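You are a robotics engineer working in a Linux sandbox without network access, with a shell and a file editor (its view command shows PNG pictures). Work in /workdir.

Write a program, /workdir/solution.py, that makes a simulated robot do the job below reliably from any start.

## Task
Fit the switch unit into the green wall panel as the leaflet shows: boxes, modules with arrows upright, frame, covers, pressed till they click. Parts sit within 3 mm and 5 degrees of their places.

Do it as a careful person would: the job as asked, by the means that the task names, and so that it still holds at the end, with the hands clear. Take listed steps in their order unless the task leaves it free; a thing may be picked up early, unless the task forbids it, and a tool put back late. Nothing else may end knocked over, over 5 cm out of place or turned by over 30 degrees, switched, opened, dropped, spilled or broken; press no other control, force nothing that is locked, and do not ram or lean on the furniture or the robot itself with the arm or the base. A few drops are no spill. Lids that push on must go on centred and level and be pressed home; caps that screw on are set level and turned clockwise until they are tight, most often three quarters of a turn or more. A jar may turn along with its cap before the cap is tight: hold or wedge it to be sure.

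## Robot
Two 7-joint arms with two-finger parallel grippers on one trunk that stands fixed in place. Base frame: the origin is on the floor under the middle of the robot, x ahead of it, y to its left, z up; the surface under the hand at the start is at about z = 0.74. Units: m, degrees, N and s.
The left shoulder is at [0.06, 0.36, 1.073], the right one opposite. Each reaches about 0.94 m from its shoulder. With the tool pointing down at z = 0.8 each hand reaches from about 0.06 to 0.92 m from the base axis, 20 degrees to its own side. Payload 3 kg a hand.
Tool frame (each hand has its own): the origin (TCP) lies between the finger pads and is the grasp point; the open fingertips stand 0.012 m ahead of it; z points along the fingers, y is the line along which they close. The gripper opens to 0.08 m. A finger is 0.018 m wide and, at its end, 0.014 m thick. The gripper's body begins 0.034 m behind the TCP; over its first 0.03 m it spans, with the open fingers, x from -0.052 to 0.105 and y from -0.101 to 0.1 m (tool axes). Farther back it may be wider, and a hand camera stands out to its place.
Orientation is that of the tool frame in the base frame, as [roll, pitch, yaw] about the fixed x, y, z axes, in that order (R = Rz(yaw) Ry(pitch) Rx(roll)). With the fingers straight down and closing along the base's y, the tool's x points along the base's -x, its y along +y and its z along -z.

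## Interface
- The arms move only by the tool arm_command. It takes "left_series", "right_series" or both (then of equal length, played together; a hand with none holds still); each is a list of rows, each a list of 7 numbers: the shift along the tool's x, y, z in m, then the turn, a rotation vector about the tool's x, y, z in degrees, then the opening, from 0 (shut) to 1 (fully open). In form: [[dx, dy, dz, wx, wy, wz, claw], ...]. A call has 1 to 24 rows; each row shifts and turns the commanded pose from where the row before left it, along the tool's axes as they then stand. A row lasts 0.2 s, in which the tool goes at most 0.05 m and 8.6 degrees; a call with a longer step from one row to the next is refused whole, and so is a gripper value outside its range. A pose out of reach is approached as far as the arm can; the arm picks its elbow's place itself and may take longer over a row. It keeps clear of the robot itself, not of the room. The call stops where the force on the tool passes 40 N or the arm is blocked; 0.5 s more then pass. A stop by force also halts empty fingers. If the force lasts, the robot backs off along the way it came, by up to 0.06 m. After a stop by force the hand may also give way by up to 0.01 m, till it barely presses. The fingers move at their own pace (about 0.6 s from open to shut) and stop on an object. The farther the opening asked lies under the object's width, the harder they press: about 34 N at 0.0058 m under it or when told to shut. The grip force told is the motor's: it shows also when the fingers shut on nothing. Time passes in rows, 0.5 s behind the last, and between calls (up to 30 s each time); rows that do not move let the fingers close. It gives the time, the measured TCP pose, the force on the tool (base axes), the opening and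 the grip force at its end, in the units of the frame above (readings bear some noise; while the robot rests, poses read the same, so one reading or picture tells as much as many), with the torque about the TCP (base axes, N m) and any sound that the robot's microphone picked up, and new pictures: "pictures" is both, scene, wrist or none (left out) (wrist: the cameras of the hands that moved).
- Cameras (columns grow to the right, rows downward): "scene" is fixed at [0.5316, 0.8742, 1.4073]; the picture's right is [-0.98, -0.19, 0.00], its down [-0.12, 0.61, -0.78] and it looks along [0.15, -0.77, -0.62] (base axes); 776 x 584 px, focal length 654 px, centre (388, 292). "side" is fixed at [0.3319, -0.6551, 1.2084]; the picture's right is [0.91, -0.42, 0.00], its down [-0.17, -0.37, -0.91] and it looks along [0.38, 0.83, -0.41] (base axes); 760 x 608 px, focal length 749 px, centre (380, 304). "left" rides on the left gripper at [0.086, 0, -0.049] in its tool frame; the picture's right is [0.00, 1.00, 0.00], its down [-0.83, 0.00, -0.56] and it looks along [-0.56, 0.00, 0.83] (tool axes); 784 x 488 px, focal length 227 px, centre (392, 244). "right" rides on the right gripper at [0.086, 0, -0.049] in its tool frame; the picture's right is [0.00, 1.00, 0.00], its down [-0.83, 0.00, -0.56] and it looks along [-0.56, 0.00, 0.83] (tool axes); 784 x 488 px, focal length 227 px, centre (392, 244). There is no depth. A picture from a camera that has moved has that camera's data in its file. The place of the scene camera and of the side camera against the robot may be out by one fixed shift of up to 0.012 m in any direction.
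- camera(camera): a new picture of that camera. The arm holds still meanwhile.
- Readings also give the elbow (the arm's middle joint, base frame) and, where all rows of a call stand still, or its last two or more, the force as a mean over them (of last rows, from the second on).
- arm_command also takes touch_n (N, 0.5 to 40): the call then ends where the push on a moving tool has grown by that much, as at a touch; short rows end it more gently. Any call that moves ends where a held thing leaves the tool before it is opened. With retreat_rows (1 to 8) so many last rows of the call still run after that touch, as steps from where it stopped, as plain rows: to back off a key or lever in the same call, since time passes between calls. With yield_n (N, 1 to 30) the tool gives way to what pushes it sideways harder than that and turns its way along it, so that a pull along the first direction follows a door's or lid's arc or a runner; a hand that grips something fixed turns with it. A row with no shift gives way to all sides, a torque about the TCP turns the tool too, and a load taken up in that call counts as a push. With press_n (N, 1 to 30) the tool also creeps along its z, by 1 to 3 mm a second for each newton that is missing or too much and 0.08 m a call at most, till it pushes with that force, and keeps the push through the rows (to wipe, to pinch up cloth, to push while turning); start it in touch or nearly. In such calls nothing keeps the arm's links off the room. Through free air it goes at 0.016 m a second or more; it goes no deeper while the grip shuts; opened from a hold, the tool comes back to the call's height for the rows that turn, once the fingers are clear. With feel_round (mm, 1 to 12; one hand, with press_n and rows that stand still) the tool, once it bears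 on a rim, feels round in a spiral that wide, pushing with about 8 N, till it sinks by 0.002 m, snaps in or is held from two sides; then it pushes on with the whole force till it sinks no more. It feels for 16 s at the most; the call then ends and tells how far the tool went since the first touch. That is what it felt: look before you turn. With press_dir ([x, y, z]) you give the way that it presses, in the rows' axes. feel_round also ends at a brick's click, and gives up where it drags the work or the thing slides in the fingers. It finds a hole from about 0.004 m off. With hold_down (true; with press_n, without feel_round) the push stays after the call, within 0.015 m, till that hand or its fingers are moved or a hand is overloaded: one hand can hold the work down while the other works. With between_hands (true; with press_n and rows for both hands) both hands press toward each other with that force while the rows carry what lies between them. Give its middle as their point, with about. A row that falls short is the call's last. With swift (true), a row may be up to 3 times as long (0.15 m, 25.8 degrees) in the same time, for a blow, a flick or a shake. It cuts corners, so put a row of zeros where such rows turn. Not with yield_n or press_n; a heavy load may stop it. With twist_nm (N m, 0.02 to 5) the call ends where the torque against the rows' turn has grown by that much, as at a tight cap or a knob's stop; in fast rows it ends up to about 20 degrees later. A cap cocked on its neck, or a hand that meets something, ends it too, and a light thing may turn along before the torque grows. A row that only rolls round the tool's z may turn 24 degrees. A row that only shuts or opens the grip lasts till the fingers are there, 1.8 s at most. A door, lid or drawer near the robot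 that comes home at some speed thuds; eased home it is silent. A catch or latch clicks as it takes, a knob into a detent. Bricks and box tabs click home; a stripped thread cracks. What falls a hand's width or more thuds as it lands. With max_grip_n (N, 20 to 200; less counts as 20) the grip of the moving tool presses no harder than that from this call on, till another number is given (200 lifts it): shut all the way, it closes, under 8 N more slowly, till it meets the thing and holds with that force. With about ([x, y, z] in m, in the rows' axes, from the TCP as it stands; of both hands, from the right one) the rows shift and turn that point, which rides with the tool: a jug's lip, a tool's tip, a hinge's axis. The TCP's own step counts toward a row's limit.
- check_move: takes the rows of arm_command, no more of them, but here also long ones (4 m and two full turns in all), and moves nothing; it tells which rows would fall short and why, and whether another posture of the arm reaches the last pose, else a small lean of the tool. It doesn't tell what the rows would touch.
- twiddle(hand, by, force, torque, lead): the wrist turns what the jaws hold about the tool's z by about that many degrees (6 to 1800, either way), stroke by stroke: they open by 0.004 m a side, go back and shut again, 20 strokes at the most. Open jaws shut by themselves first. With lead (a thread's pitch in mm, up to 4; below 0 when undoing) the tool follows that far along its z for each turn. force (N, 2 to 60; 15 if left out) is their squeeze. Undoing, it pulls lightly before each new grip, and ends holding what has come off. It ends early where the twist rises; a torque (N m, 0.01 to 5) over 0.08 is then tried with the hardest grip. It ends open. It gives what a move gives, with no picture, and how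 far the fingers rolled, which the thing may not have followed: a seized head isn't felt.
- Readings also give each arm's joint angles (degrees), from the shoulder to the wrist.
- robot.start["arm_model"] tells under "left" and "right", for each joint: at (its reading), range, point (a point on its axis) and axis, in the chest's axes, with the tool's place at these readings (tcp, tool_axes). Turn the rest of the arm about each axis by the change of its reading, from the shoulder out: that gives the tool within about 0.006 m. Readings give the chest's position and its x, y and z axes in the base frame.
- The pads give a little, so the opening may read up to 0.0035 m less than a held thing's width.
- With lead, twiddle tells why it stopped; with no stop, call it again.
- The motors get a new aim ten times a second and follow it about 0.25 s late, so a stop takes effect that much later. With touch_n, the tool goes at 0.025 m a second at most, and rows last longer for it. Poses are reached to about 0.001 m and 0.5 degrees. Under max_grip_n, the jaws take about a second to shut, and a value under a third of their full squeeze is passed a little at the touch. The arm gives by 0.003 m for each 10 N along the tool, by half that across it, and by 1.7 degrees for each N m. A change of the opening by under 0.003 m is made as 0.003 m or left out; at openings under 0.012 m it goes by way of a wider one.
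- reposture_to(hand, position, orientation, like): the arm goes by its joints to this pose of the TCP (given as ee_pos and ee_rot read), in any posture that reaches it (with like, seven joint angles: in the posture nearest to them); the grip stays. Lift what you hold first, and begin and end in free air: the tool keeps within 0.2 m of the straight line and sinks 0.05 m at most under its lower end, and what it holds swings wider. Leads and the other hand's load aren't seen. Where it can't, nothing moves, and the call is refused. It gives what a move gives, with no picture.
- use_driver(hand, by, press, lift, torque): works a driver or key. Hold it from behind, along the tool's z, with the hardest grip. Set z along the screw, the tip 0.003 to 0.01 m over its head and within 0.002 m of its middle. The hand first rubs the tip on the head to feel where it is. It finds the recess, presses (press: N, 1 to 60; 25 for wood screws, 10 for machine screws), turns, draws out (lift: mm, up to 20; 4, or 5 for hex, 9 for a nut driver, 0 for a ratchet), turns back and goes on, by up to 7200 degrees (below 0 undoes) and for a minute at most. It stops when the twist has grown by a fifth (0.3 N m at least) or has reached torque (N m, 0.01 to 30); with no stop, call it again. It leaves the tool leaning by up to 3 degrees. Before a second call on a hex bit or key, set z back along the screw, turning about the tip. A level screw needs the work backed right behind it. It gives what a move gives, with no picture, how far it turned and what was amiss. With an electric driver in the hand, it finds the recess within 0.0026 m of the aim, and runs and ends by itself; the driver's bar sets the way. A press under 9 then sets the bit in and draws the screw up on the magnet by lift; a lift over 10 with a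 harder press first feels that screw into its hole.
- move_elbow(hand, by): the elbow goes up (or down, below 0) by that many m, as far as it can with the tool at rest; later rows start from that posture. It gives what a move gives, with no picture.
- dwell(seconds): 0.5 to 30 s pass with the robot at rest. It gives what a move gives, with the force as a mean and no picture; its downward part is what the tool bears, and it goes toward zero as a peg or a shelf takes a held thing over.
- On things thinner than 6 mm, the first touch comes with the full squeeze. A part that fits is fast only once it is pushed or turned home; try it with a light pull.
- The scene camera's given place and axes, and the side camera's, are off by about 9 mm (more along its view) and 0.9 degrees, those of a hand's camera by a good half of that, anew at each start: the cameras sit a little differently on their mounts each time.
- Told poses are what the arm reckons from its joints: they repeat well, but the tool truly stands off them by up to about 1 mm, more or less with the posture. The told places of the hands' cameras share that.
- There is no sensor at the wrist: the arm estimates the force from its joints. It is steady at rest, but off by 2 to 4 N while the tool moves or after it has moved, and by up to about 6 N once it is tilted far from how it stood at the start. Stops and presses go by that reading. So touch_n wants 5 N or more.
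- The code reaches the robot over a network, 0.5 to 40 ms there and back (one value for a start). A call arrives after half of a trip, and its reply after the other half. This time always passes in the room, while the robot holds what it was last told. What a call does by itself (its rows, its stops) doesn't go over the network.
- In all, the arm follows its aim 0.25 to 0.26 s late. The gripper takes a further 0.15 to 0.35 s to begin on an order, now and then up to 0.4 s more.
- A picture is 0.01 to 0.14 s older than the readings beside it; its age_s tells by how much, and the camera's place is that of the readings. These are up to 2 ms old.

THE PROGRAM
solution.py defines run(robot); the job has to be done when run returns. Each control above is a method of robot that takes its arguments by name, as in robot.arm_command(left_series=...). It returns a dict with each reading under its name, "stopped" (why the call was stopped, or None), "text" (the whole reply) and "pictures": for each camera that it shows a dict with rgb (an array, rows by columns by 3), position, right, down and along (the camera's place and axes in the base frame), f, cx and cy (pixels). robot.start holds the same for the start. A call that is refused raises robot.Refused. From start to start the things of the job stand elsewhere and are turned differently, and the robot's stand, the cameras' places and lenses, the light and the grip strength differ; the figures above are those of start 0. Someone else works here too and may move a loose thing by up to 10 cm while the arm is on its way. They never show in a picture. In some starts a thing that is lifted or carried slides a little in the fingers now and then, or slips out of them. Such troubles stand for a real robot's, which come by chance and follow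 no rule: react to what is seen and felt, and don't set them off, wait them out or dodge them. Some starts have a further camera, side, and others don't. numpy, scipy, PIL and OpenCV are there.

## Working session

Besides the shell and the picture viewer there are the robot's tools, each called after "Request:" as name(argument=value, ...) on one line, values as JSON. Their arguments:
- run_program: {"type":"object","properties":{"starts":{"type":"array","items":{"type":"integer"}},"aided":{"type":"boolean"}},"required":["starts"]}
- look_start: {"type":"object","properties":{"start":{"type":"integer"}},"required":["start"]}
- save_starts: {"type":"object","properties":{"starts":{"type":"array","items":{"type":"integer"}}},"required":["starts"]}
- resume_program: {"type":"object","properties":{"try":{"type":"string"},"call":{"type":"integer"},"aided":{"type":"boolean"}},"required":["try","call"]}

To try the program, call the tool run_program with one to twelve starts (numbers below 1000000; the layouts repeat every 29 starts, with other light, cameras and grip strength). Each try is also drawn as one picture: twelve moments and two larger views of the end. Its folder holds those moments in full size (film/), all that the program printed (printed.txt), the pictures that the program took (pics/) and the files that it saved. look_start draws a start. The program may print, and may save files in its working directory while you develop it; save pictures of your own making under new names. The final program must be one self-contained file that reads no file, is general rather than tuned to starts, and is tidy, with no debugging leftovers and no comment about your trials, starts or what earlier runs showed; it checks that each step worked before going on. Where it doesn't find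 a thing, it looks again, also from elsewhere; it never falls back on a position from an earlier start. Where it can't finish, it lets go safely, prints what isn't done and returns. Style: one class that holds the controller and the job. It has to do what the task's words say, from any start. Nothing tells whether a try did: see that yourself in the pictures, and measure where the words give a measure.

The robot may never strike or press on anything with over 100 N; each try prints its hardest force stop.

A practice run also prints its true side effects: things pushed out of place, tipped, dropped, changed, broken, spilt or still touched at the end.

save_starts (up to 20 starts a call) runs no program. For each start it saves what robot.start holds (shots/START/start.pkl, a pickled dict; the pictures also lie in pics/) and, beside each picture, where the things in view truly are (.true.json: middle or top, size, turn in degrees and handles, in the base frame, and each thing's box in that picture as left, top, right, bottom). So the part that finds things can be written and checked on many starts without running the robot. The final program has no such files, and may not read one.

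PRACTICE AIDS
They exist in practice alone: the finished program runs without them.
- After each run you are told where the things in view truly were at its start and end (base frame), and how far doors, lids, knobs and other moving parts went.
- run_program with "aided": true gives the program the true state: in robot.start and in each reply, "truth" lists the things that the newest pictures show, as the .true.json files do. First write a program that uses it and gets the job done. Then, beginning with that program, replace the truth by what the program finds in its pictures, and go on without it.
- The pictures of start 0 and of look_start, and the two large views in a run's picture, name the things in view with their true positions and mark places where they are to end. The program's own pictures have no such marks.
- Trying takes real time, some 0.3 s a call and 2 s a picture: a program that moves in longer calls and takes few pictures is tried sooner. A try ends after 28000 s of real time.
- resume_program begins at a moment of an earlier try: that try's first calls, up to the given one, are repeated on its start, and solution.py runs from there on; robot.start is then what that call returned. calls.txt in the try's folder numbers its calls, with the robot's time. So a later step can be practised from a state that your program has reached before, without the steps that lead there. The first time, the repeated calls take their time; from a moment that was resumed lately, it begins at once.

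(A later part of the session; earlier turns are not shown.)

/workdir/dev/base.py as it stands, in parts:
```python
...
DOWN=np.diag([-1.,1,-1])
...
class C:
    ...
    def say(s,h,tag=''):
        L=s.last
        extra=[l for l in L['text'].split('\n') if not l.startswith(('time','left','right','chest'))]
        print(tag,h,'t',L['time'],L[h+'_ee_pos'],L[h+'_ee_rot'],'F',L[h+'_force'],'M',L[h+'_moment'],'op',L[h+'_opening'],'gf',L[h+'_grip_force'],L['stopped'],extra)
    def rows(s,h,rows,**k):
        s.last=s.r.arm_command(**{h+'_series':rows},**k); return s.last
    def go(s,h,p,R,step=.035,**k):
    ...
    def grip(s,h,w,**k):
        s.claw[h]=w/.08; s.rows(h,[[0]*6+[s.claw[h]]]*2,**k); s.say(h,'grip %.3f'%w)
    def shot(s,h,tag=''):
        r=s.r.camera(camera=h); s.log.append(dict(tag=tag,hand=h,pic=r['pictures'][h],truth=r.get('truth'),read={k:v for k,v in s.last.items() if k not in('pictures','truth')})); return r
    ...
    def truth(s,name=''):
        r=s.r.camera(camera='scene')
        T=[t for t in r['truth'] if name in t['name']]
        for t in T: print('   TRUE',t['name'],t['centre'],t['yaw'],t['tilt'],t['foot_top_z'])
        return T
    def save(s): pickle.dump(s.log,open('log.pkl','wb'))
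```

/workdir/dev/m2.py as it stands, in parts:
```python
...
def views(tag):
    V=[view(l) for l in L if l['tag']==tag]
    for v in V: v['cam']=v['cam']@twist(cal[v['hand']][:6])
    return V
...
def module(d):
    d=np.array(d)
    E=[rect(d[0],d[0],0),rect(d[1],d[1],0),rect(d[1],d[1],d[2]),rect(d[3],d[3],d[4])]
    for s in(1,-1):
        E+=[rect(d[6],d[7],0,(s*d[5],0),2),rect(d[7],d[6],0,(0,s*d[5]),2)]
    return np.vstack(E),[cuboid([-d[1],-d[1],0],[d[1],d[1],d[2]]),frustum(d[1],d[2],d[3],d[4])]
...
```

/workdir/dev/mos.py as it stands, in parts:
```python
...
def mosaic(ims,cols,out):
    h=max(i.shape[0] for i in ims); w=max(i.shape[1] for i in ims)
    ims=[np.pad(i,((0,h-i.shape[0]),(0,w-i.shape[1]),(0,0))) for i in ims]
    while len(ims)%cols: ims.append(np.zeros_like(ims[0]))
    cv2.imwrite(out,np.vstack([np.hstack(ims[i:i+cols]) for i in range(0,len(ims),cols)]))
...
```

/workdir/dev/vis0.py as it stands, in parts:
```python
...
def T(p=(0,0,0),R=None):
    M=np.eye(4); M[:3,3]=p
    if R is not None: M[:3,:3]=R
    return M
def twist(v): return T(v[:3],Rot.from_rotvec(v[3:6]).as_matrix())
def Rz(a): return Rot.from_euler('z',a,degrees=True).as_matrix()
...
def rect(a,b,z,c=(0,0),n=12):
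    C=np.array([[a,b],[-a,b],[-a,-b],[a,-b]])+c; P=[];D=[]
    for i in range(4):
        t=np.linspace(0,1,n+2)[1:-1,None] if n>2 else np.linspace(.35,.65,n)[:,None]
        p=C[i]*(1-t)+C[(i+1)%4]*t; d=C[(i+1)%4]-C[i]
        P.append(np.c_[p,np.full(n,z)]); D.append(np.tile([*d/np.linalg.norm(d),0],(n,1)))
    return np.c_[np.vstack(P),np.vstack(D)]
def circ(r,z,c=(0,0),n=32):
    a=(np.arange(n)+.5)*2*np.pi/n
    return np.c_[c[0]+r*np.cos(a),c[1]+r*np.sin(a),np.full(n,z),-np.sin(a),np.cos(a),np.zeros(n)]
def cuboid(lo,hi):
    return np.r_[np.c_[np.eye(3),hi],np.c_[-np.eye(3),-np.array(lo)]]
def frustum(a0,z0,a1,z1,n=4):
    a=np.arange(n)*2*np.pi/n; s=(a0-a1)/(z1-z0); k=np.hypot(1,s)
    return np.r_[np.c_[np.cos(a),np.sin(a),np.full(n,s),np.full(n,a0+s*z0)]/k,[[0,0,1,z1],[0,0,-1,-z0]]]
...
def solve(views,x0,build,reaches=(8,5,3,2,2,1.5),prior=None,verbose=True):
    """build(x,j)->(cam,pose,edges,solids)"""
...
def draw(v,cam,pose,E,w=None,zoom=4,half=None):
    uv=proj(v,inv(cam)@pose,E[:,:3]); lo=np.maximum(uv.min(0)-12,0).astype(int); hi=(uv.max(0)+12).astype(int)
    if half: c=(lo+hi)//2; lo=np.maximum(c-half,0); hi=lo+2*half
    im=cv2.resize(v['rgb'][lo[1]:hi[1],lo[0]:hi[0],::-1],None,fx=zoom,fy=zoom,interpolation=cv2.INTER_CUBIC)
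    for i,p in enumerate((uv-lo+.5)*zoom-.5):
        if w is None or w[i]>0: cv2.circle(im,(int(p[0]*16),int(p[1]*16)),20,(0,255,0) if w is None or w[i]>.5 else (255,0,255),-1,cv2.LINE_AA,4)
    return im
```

View /workdir/view/a.png

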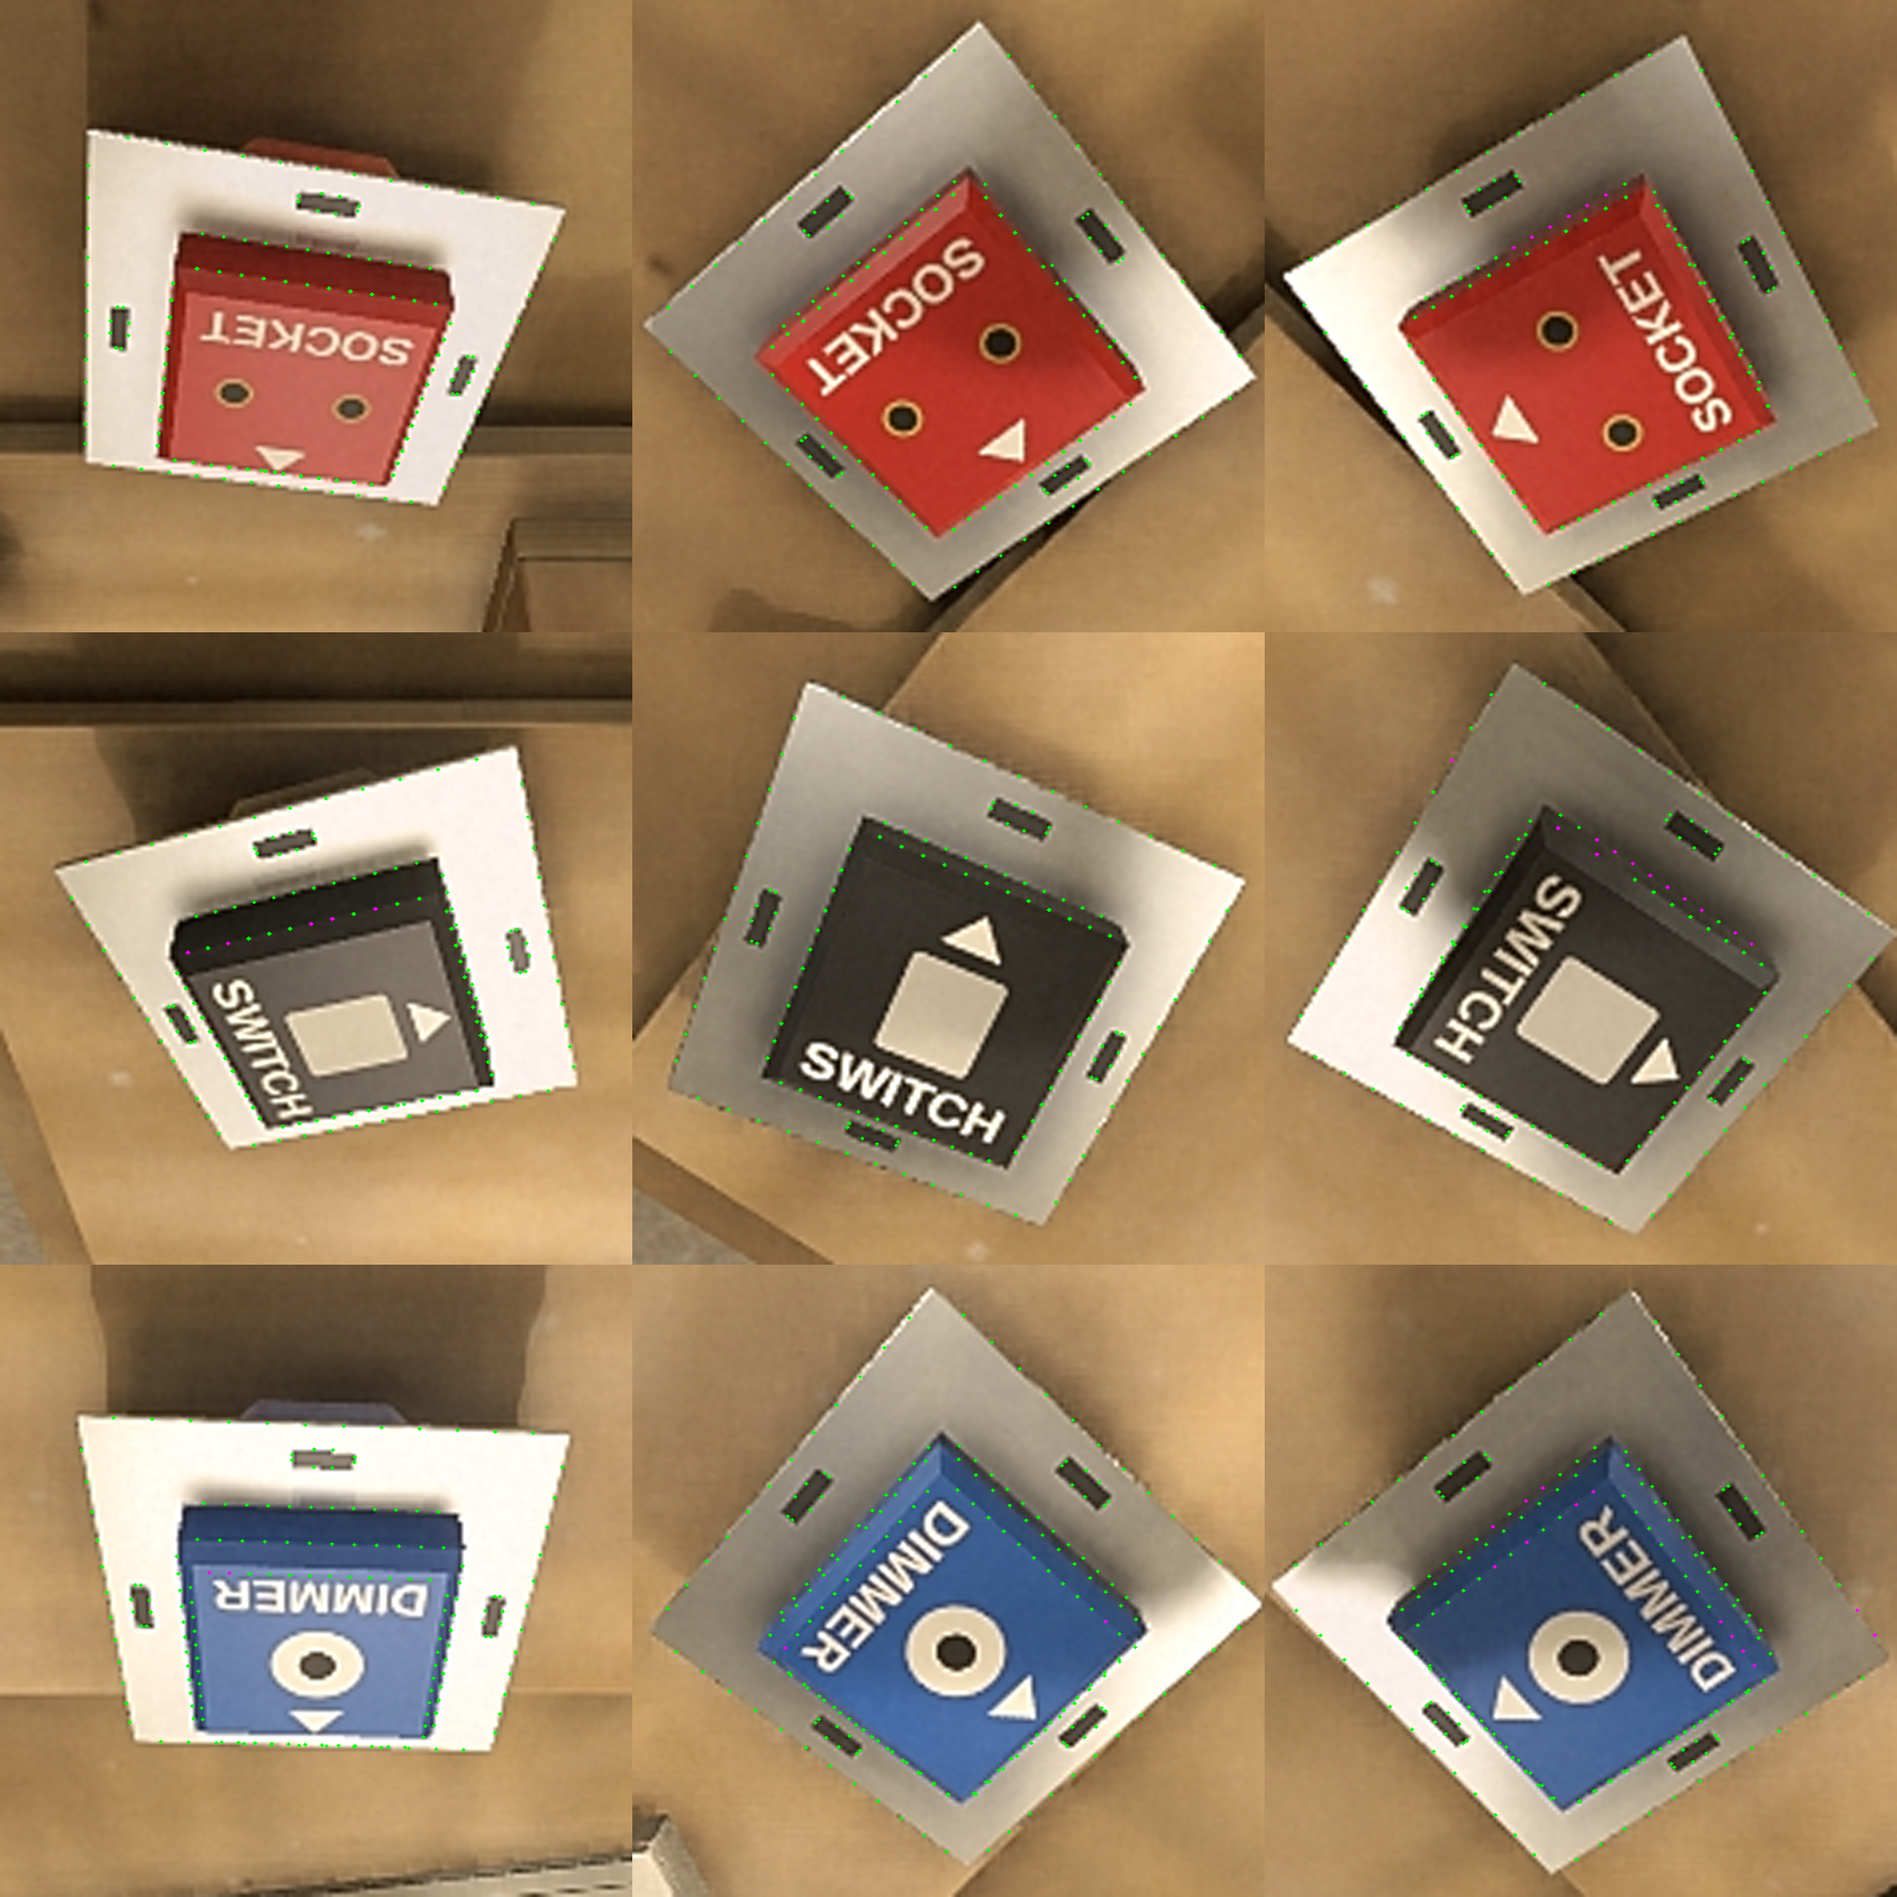

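View /workdir/view/b.png

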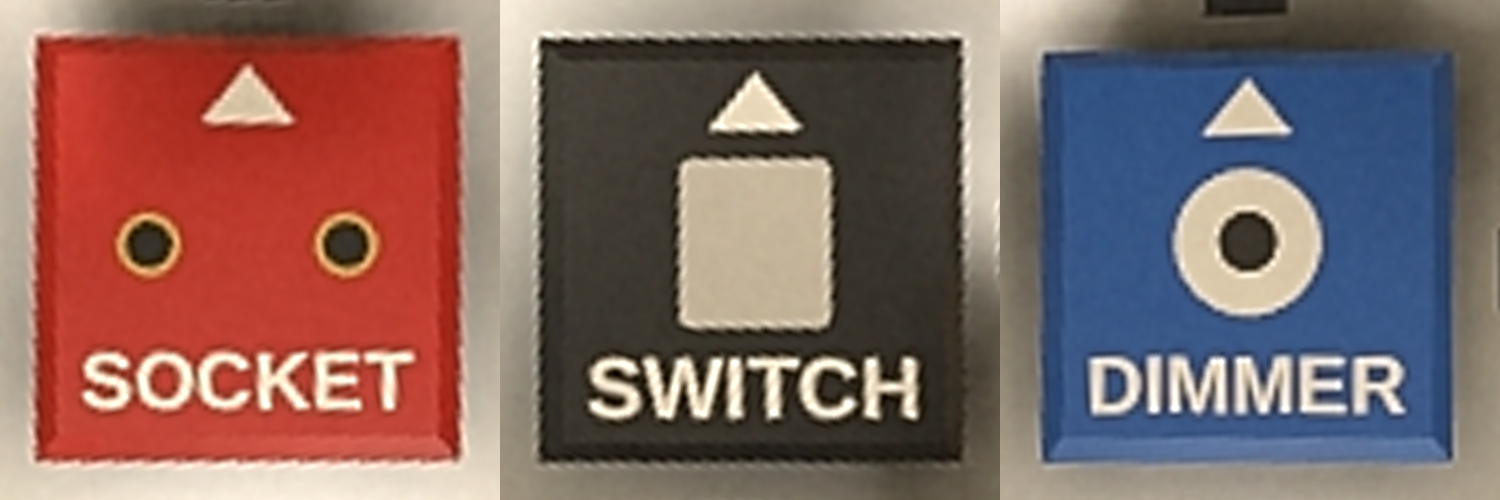

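```bash
cd /workdir; cat > dev/m3.py <<'E'
import sys; sys.path.insert(0,'dev')
from m2 import *
def poly(C,z,n=3):
    C=np.array(C);P=[]
    for i in range(len(C)):
        t=np.linspace(0,1,n+2)[1:-1,None]; d=C[(i+1)%len(C)]-C[i]
        P.append(np.c_[C[i]+t*d,np.full(n,z),np.tile([*d/np.linalg.norm(d),0],(n,1))])
    return np.vstack(P)
def fit(tag,p,yaw,d0,model,sel,reaches=(4,3,3,2,2,1.5,1.5),half=70,zoom=4,V=None):
    V=V or views(tag); d0=np.array(d0)*1e-3; P0=T(p,Rz(yaw+90))
    def build(x,j): return (V[j]['cam'],P0@twist(x[:6]),*model(d0+x[6:]))
    x,obs=solve(V,np.zeros(6+len(d0)),build,reaches,prior=lambda x:x[6:]*100)
    print(tag,x[:3]*1e3,np.degrees(x[3:6]),'dims',(d0+x[6:])*1e3)
    return [draw(V[j],*build(x,j)[:3],obs[j][2],zoom=zoom,half=half) for j in sel],V,build(x,0)[1]
def mod2(kind):
  def f(d):
    E,S=module([.0352,.0212,.009,d[0],d[1],.0298,.0015,.0045])
    E=[E,poly([[d[2],0],[d[3],d[4]],[d[3],-d[4]]],d[1])]
    if kind=='socket': E+=[circ(d[5],d[1],(d[7],s*d[6]),8) for s in(1,-1)]
    if kind=='switch': E+=[rect(d[5],d[6],d[1],(d[7],0),4)]
    if kind=='dimmer': E+=[circ(d[5],d[1],(d[7],0),16),circ(d[6],d[1],(d[7],0),8)]
    return np.vstack(E),S
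  return f
def knob(d): return np.vstack([rect(d[0],d[0],0),circ(d[1],d[2])]),[cuboid([-d[0],-d[0],-.012],[d[0],d[0],0]),frustum(d[1],0,d[1],d[2],24)]
def sock(d): return np.vstack([rect(d[0],d[0],0),circ(d[1],d[2]),circ(d[3],d[2])]+[circ(d[4],d[6],(0,s*d[5]),8) for s in(1,-1)]),[cuboid([-d[0],-d[0],-.012],[d[0],d[0],0])]
def rock(d):
    E=np.vstack([rect(d[1],d[1],0),rect(d[4],d[5],0,(d[6],0),2)]); R=Rot.from_rotvec([0,-d[3]/.025,0]).as_matrix()
    E=np.c_[E[:,:3]@R.T+[0,0,d[2]],E[:,3:]@R.T]
    S=cuboid([-d[1],-d[1],-.01],[d[1],d[1],0]); S[:,:3]=S[:,:3]@R.T; S[:,3]+=S[:,2]*d[2]
    return np.vstack([rect(d[0],d[0],0),E]),[S]
def box(d): return np.vstack([circ(d[0],0,n=48),circ(d[1],0,n=48),circ(d[2],-.047,n=48)]),[frustum(d[2],-.047,.0335,0,32)]
def frame(d):
    E=[rect(d[0],d[1],0,n=24),rect(d[0],d[1],-d[6],n=24)]; S=[]
    for k in(-1,0,1):
        E+=[rect(d[2],d[2],0,(0,k*.071),8),rect(d[3],d[3],-d[4],(0,k*.071),8),rect(d[5],d[5],-d[4],(0,k*.071),8)]
    for a,z in((d[2],0),(d[3],-d[4])):
        S+=[cuboid([a,-d[1],-d[6]],[d[0],d[1],z]),cuboid([-d[0],-d[1],-d[6]],[-a,d[1],z])]
        for lo,hi in[(-d[1],-.071-a),(-.071+a,-a),(a,.071-a),(.071+a,d[1])]: S.append(cuboid([-d[0],lo,-d[6]],[d[0],hi,z]))
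    return np.vstack(E),S
if __name__=='__main__':
    fit('socket',[.426,-.1985,.7675],-100,[19.2,13,17,11,4.5,2.4,9.5,0],mod2('socket'),[])
    fit('switch',[.5033,-.3035,.7797],16.3,[19.2,13,17,11,4.5,8.3,7.3,0],mod2('switch'),[])
    fit('dimmer',[.699,-.2096,.7796],-92,[19.2,13,17,11,4.5,7.4,3,0],mod2('dimmer'),[])
    ims=fit('knob',[.696,-.332,.765],-33,[27.5,16,11],knob,[1,2,3])[0]
    ims+=fit('socketc',[.739,.182,.766],-57,[27.5,22,5,19,2.5,9.5,0],sock,[1,2,3])[0]
    ims+=fit('rocker',[.717,.323,.765],15,[27.5,24.5,3,1.5,1.5,5.5,-16],rock,[1,2,3])[0]
    mosaic(ims,3,'view/a.png')
    ims=fit('box',[.508,.22,.799],-90,[35.5,31.5,32],box,[0,1],half=90,zoom=4)[0]
    ims+=fit('frame',[.7,0,.769],-90,[40,111,28.5,23,5,28.5,9],frame,[1,3],half=None,zoom=3)[0]
    mosaic(ims,2,'view/b.png')
E
python3 dev/m3.py
```

```text
left [ 85.96  -0.07 -49.38] [0.22 0.19 0.2 ]
[ 86.     0.07 -49.51 -34.2 ] [0.3  0.24 0.15 0.06]
right [ 86.1    0.45 -48.65] [0.48 0.43 0.2 ]
[ 86.03  -0.08 -48.5  -34.21] [0.65 0.66 0.16 0.07]
n 808 median 0.247 rms 0.502
socket [0.11 0.07 0.05] [ 0.03 -0.11  0.12] dims [18.98 12.13 17.51 11.78  4.55  2.14  9.62 -0.1 ]
n 707 median 0.239 rms 0.512
switch [ 0.98 -0.11 -0.01] [-0.28 -0.24  0.1 ] dims [20.51 12.09 18.69  9.23  5.09  9.75  7.4  -0.55]
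n 869 median 0.245 rms 0.39
dimmer [-0.04  0.05  0.12] [-0.03 -0.04 -0.06] dims [18.75 11.77 17.91 12.05  4.6   7.42  2.94  1.16]
n 314 median 0.212 rms 0.39
knob [ 0.35  0.14 -1.07] [ 0.26  0.09 -0.08] dims [27.63 16.4  11.58]
n 500 median 0.166 rms 0.292
socketc [-0.34 -0.62 -0.75] [ 0.25  0.06 -0.14] dims [27.34 23.47  6.45 19.31  2.56  9.5   0.64]
n 349 median 0.244 rms 0.541
rocker [-1.14 -0.57 -0.68] [ 0.69 -1.68 -0.22] dims [ 27.68  24.67   6.43   0.27  -0.     6.72 -14.39]
n 378 median 0.178 rms 0.319
box [-0.08 -0.84  0.53] [-0.04 -0.05 19.15] dims [35.2  31.32 32.64]
n 1150 median 0.135 rms 0.245
frame [-0.17 -0.84  0.63] [ 0.1  -0.01 -0.08] dims [ 40.15 111.16  28.33  22.11   7.06  28.5    9.01]
```

View /workdir/view/a.png

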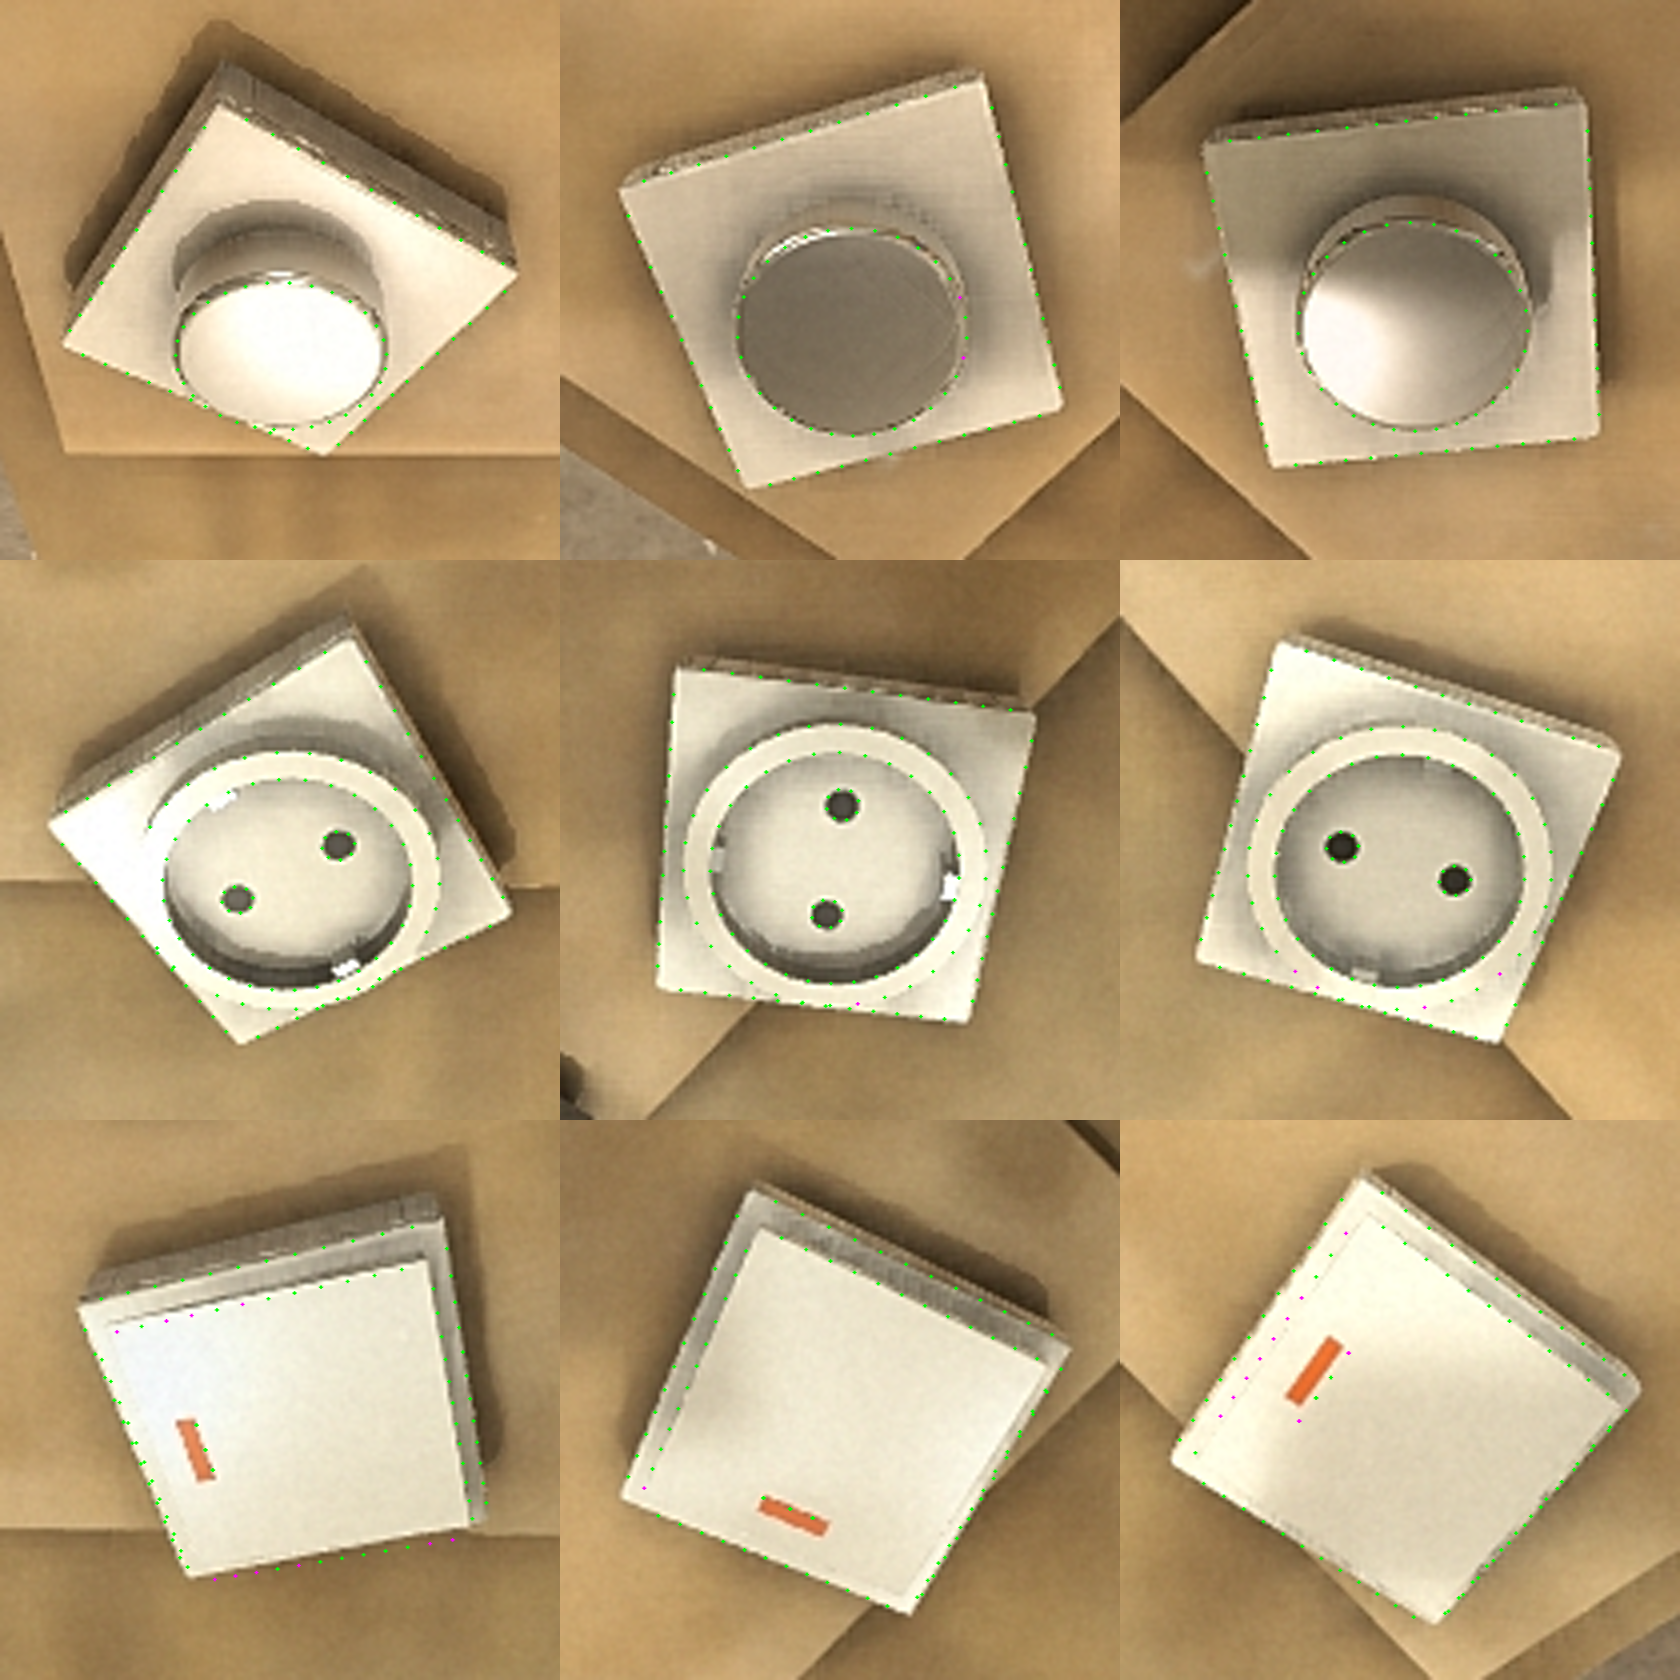

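View /workdir/view/b.png

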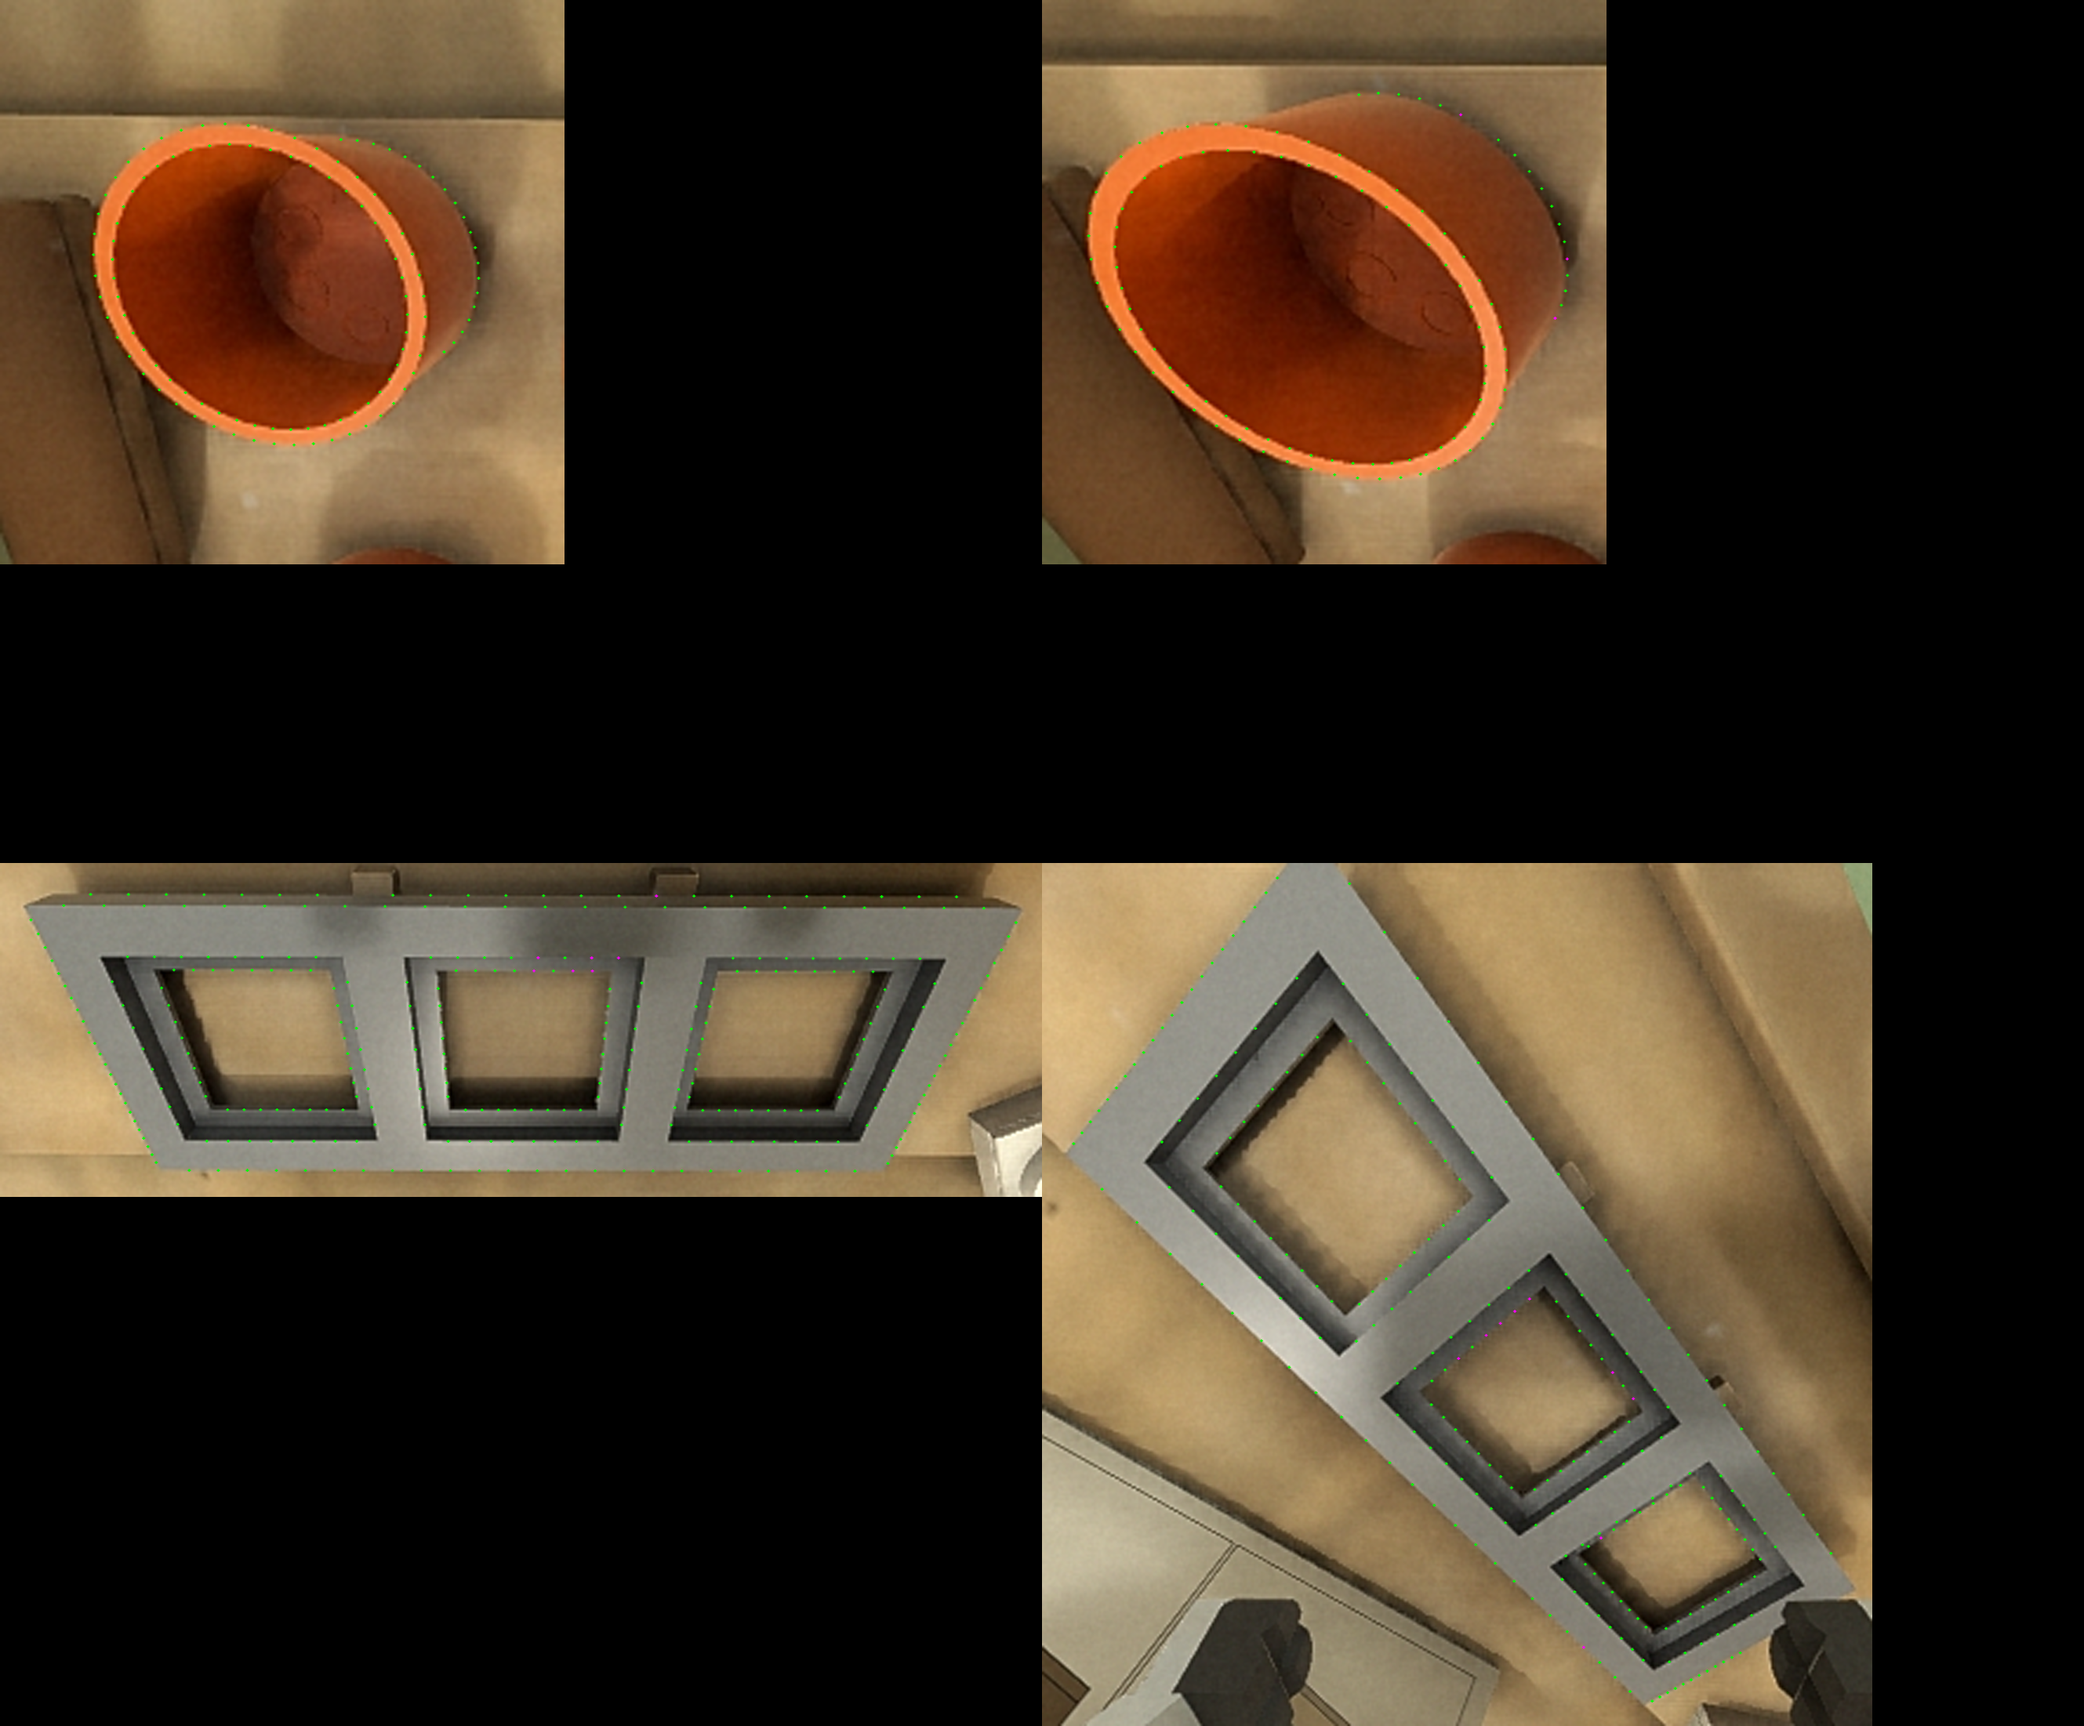

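```bash
cd /workdir; cat > solution.py <<'E'
import sys; sys.path.insert(0,'/workdir/dev')
from base import *
def run(robot):
    c=C(robot); h='left'
    c.go('right',[.45,-.4,1.05],DOWN)
    for k,y in enumerate((-.071,0,.071)):
        T=[t for t in c.truth('box') if t['centre'][1]>.15]
        b=min(T,key=lambda t:t['centre'][1]+.1*t['centre'][0])['centre']
        R=Rz(60)@DOWN if k==0 else DOWN
        c.grip(h,.08)
        c.go(h,[b[0],b[1],.87],R)
        b=min(c.truth('box'),key=lambda t:np.linalg.norm(np.array(t['centre'])-b))['centre']
        c.go(h,[b[0],b[1],.84],R)
        c.go(h,[b[0],b[1],.795],R,touch_n=8); c.shot(h,'boxpre')
        c.grip(h,0,max_grip_n=30); c.shot(h,'boxgrip')
        c.go(h,[b[0],b[1],.875],R)
        c.go(h,[.55,y,.875],DOWN); c.shot(h,'boxheld')
        c.go(h,[.55,y,.862],DOWN); c.shot(h,'boxover')
        c.go(h,[.55,y,.832],DOWN,touch_n=8); c.shot(h,'boxin')
        c.grip(h,.08); c.shot(h,'boxfree'); c.truth('box')
        c.go(h,[.55,y,.86],DOWN)
        c.grip(h,.058)
        c.go(h,[.55,y,.82],DOWN,touch_n=6)
        for i in range(6):
            c.rows(h,[[0,0,.0015,0,0,0,c.claw[h]]]); c.say(h,'push')
        c.go(h,[.55,y,.87],DOWN); c.shot(h,'boxdone')
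    c.truth('')
    c.go('left',[.45,.4,1.05],DOWN)
    c.save()
E
```

```text
(no output)
```

Request:
run_program(starts=[1], aided=true)

```text
start 1: the program ran to its end; ended at 81 s after 93 calls; force stops 0; side effects: none; picture: runs/005_start1/film.png
truly, at the start (base frame, m): grey triple frame middle [0.7, 0.0, 0.764], turned -90.0 degrees; orange cavity box middle [0.508, 0.22, 0.775], turned -63.0 degrees; orange cavity box middle [0.525, 0.32, 0.775], turned -90.0 degrees; orange cavity box middle [0.63, 0.217, 0.775], turned -90.0 degrees; black switch module middle [0.503, -0.303, 0.772], turned 16.0 degrees; rocker cover middle [0.717, 0.323, 0.761], turned 15.0 degrees; blue dimmer module middle [0.699, -0.21, 0.772], turned -92.0 degrees; knob cover middle [0.696, -0.332, 0.764], turned -33.0 degrees; red socket module middle [0.426, -0.199, 0.76], turned -100.0 degrees; socket cover middle [0.739, 0.182, 0.761], turned -57.0 degrees; green wall panel middle [0.55, 0.0, 0.784], turned -90.0 degrees; switch kit board middle [0.61, 0.0, 0.75], turned -90.0 degrees; switch unit leaflet middle [0.923, -0.101, 0.873], turned -78.0 degrees
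truly, at the end (base frame, m): grey triple frame middle [0.7, 0.0, 0.764], turned -90.0 degrees; orange cavity box middle [0.55, -0.071, 0.795], turned -125.0 degrees; orange cavity box middle [0.55, 0.071, 0.795], turned -80.0 degrees; orange cavity box middle [0.55, 0.0, 0.794], turned -89.0 degrees; black switch module middle [0.503, -0.303, 0.772], turned 16.0 degrees; rocker cover middle [0.717, 0.323, 0.761], turned 15.0 degrees; blue dimmer module middle [0.699, -0.21, 0.772], turned -92.0 degrees; knob cover middle [0.696, -0.332, 0.764], turned -33.0 degrees; red socket module middle [0.426, -0.199, 0.76], turned -100.0 degrees; socket cover middle [0.739, 0.182, 0.761], turned -57.0 degrees
] F [-1.5, 2.2, -2.4] M [-0.34, -0.21, 0.02] op 0.0582 gf 0.2 None []
go [0.55  0.071 0.82 ] left t 72.1 [0.5508, 0.0706, 0.8311] [179.7, 0.0, 179.9] F [-1.9, 1.4, 0.6] M [-0.19, -0.48, 0.04] op 0.0582 gf 0.1 stopped in row 2 (left hand): the force on the tool changed by as much as was asked; the commanded pose now lies on the row's line, as far along as the tool got ["stopped in row 2 (left hand): the force on the tool changed by as much as was asked; the commanded pose now lies on the row's line, as far along as the tool got"]
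push left t 72.8 [0.5506, 0.071, 0.8309] [179.8, 0.0, 179.9] F [-1.6, 0.8, 3.4] M [-0.26, -0.46, 0.05] op 0.0582 gf 0.2 None []
push left t 73.5 [0.551, 0.0707, 0.8309] [179.9, 0.1, 179.9] F [-2.9, 1.9, 6.5] M [-0.21, -0.42, 0.05] op 0.0582 gf 0.1 None []
push left t 74.3 [0.5512, 0.0707, 0.8309] [-180.0, 0.2, 179.9] F [-2.1, 0.8, 7.9] M [-0.21, -0.42, 0.06] op 0.0582 gf 0.1 None []
push left t 75.0 [0.5512, 0.0706, 0.8308] [-180.0, 0.2, 179.9] F [-2.0, 2.0, 11.7] M [-0.18, -0.43, 0.07] op 0.0582 gf 0.2 None []
push left t 75.8 [0.5513, 0.0705, 0.8309] [-180.0, 0.2, 179.9] F [-4.3, 2.2, 14.5] M [-0.19, -0.38, 0.06] op 0.0582 gf 0.3 None []
push left t 76.5 [0.5514, 0.0704, 0.8308] [180.0, 0.3, 179.9] F [-4.5, 4.0, 18.8] M [-0.17, -0.41, 0.08] op 0.0582 gf 0.6 None []
go [0.55  0.071 0.87 ] left t 77.6 [0.5486, 0.0718, 0.8612] [179.8, 0.0, 179.9] F [-0.9, 1.3, -1.4] M [-0.23, -0.36, 0.06] op 0.0582 gf 0.0 None []
   TRUE grey triple frame [0.7, 0.0, 0.764] -90.0 0 [0.76, 0.769]
   TRUE orange cavity box [0.55, -0.071, 0.795] -125.0 0 [0.772, 0.819]
   TRUE orange cavity box [0.55, 0.071, 0.795] -80.0 0 [0.772, 0.819]
   TRUE orange cavity box [0.55, 0.0, 0.794] -89.0 0 [0.771, 0.817]
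   TRUE black switch module [0.503, -0.303, 0.772] 16.0 0 [0.752, 0.792]
   TRUE rocker cover [0.717, 0.323, 0.761] 15.0 0 [0.752, 0.769]
   TRUE blue dimmer module [0.699, -0.21, 0.772] -92.0 0 [0.752, 0.792]
   TRUE knob cover [0.696, -0.332, 0.764] -33.0 0 [0.752, 0.776]
   TRUE red socket module [0.426, -0.199, 0.76] -100.0 0 [0.74, 0.78]
   TRUE socket cover [0.739, 0.182, 0.761] -57.0 0 [0.752, 0.771]
   TRUE green wall panel [0.55, 0.0, 0.784] -90.0 0 [0.752, 0.816]
   TRUE switch kit board [0.61, 0.0, 0.75] -90.0 0 [0.74, 0.76]
   TRUE switch unit leaflet [0.923, -0.101, 0.873] -78.0 0 [0.74, 1.005]
go [0.45 0.4  1.05] left t 80.6 [0.4511, 0.4008, 1.0492] [-179.8, -0.2, 179.9] F [-0.7, -0.2, -0.2] M [-0.11, -0.1, -0.02] op 0.0582 gf 0.0 None []
```

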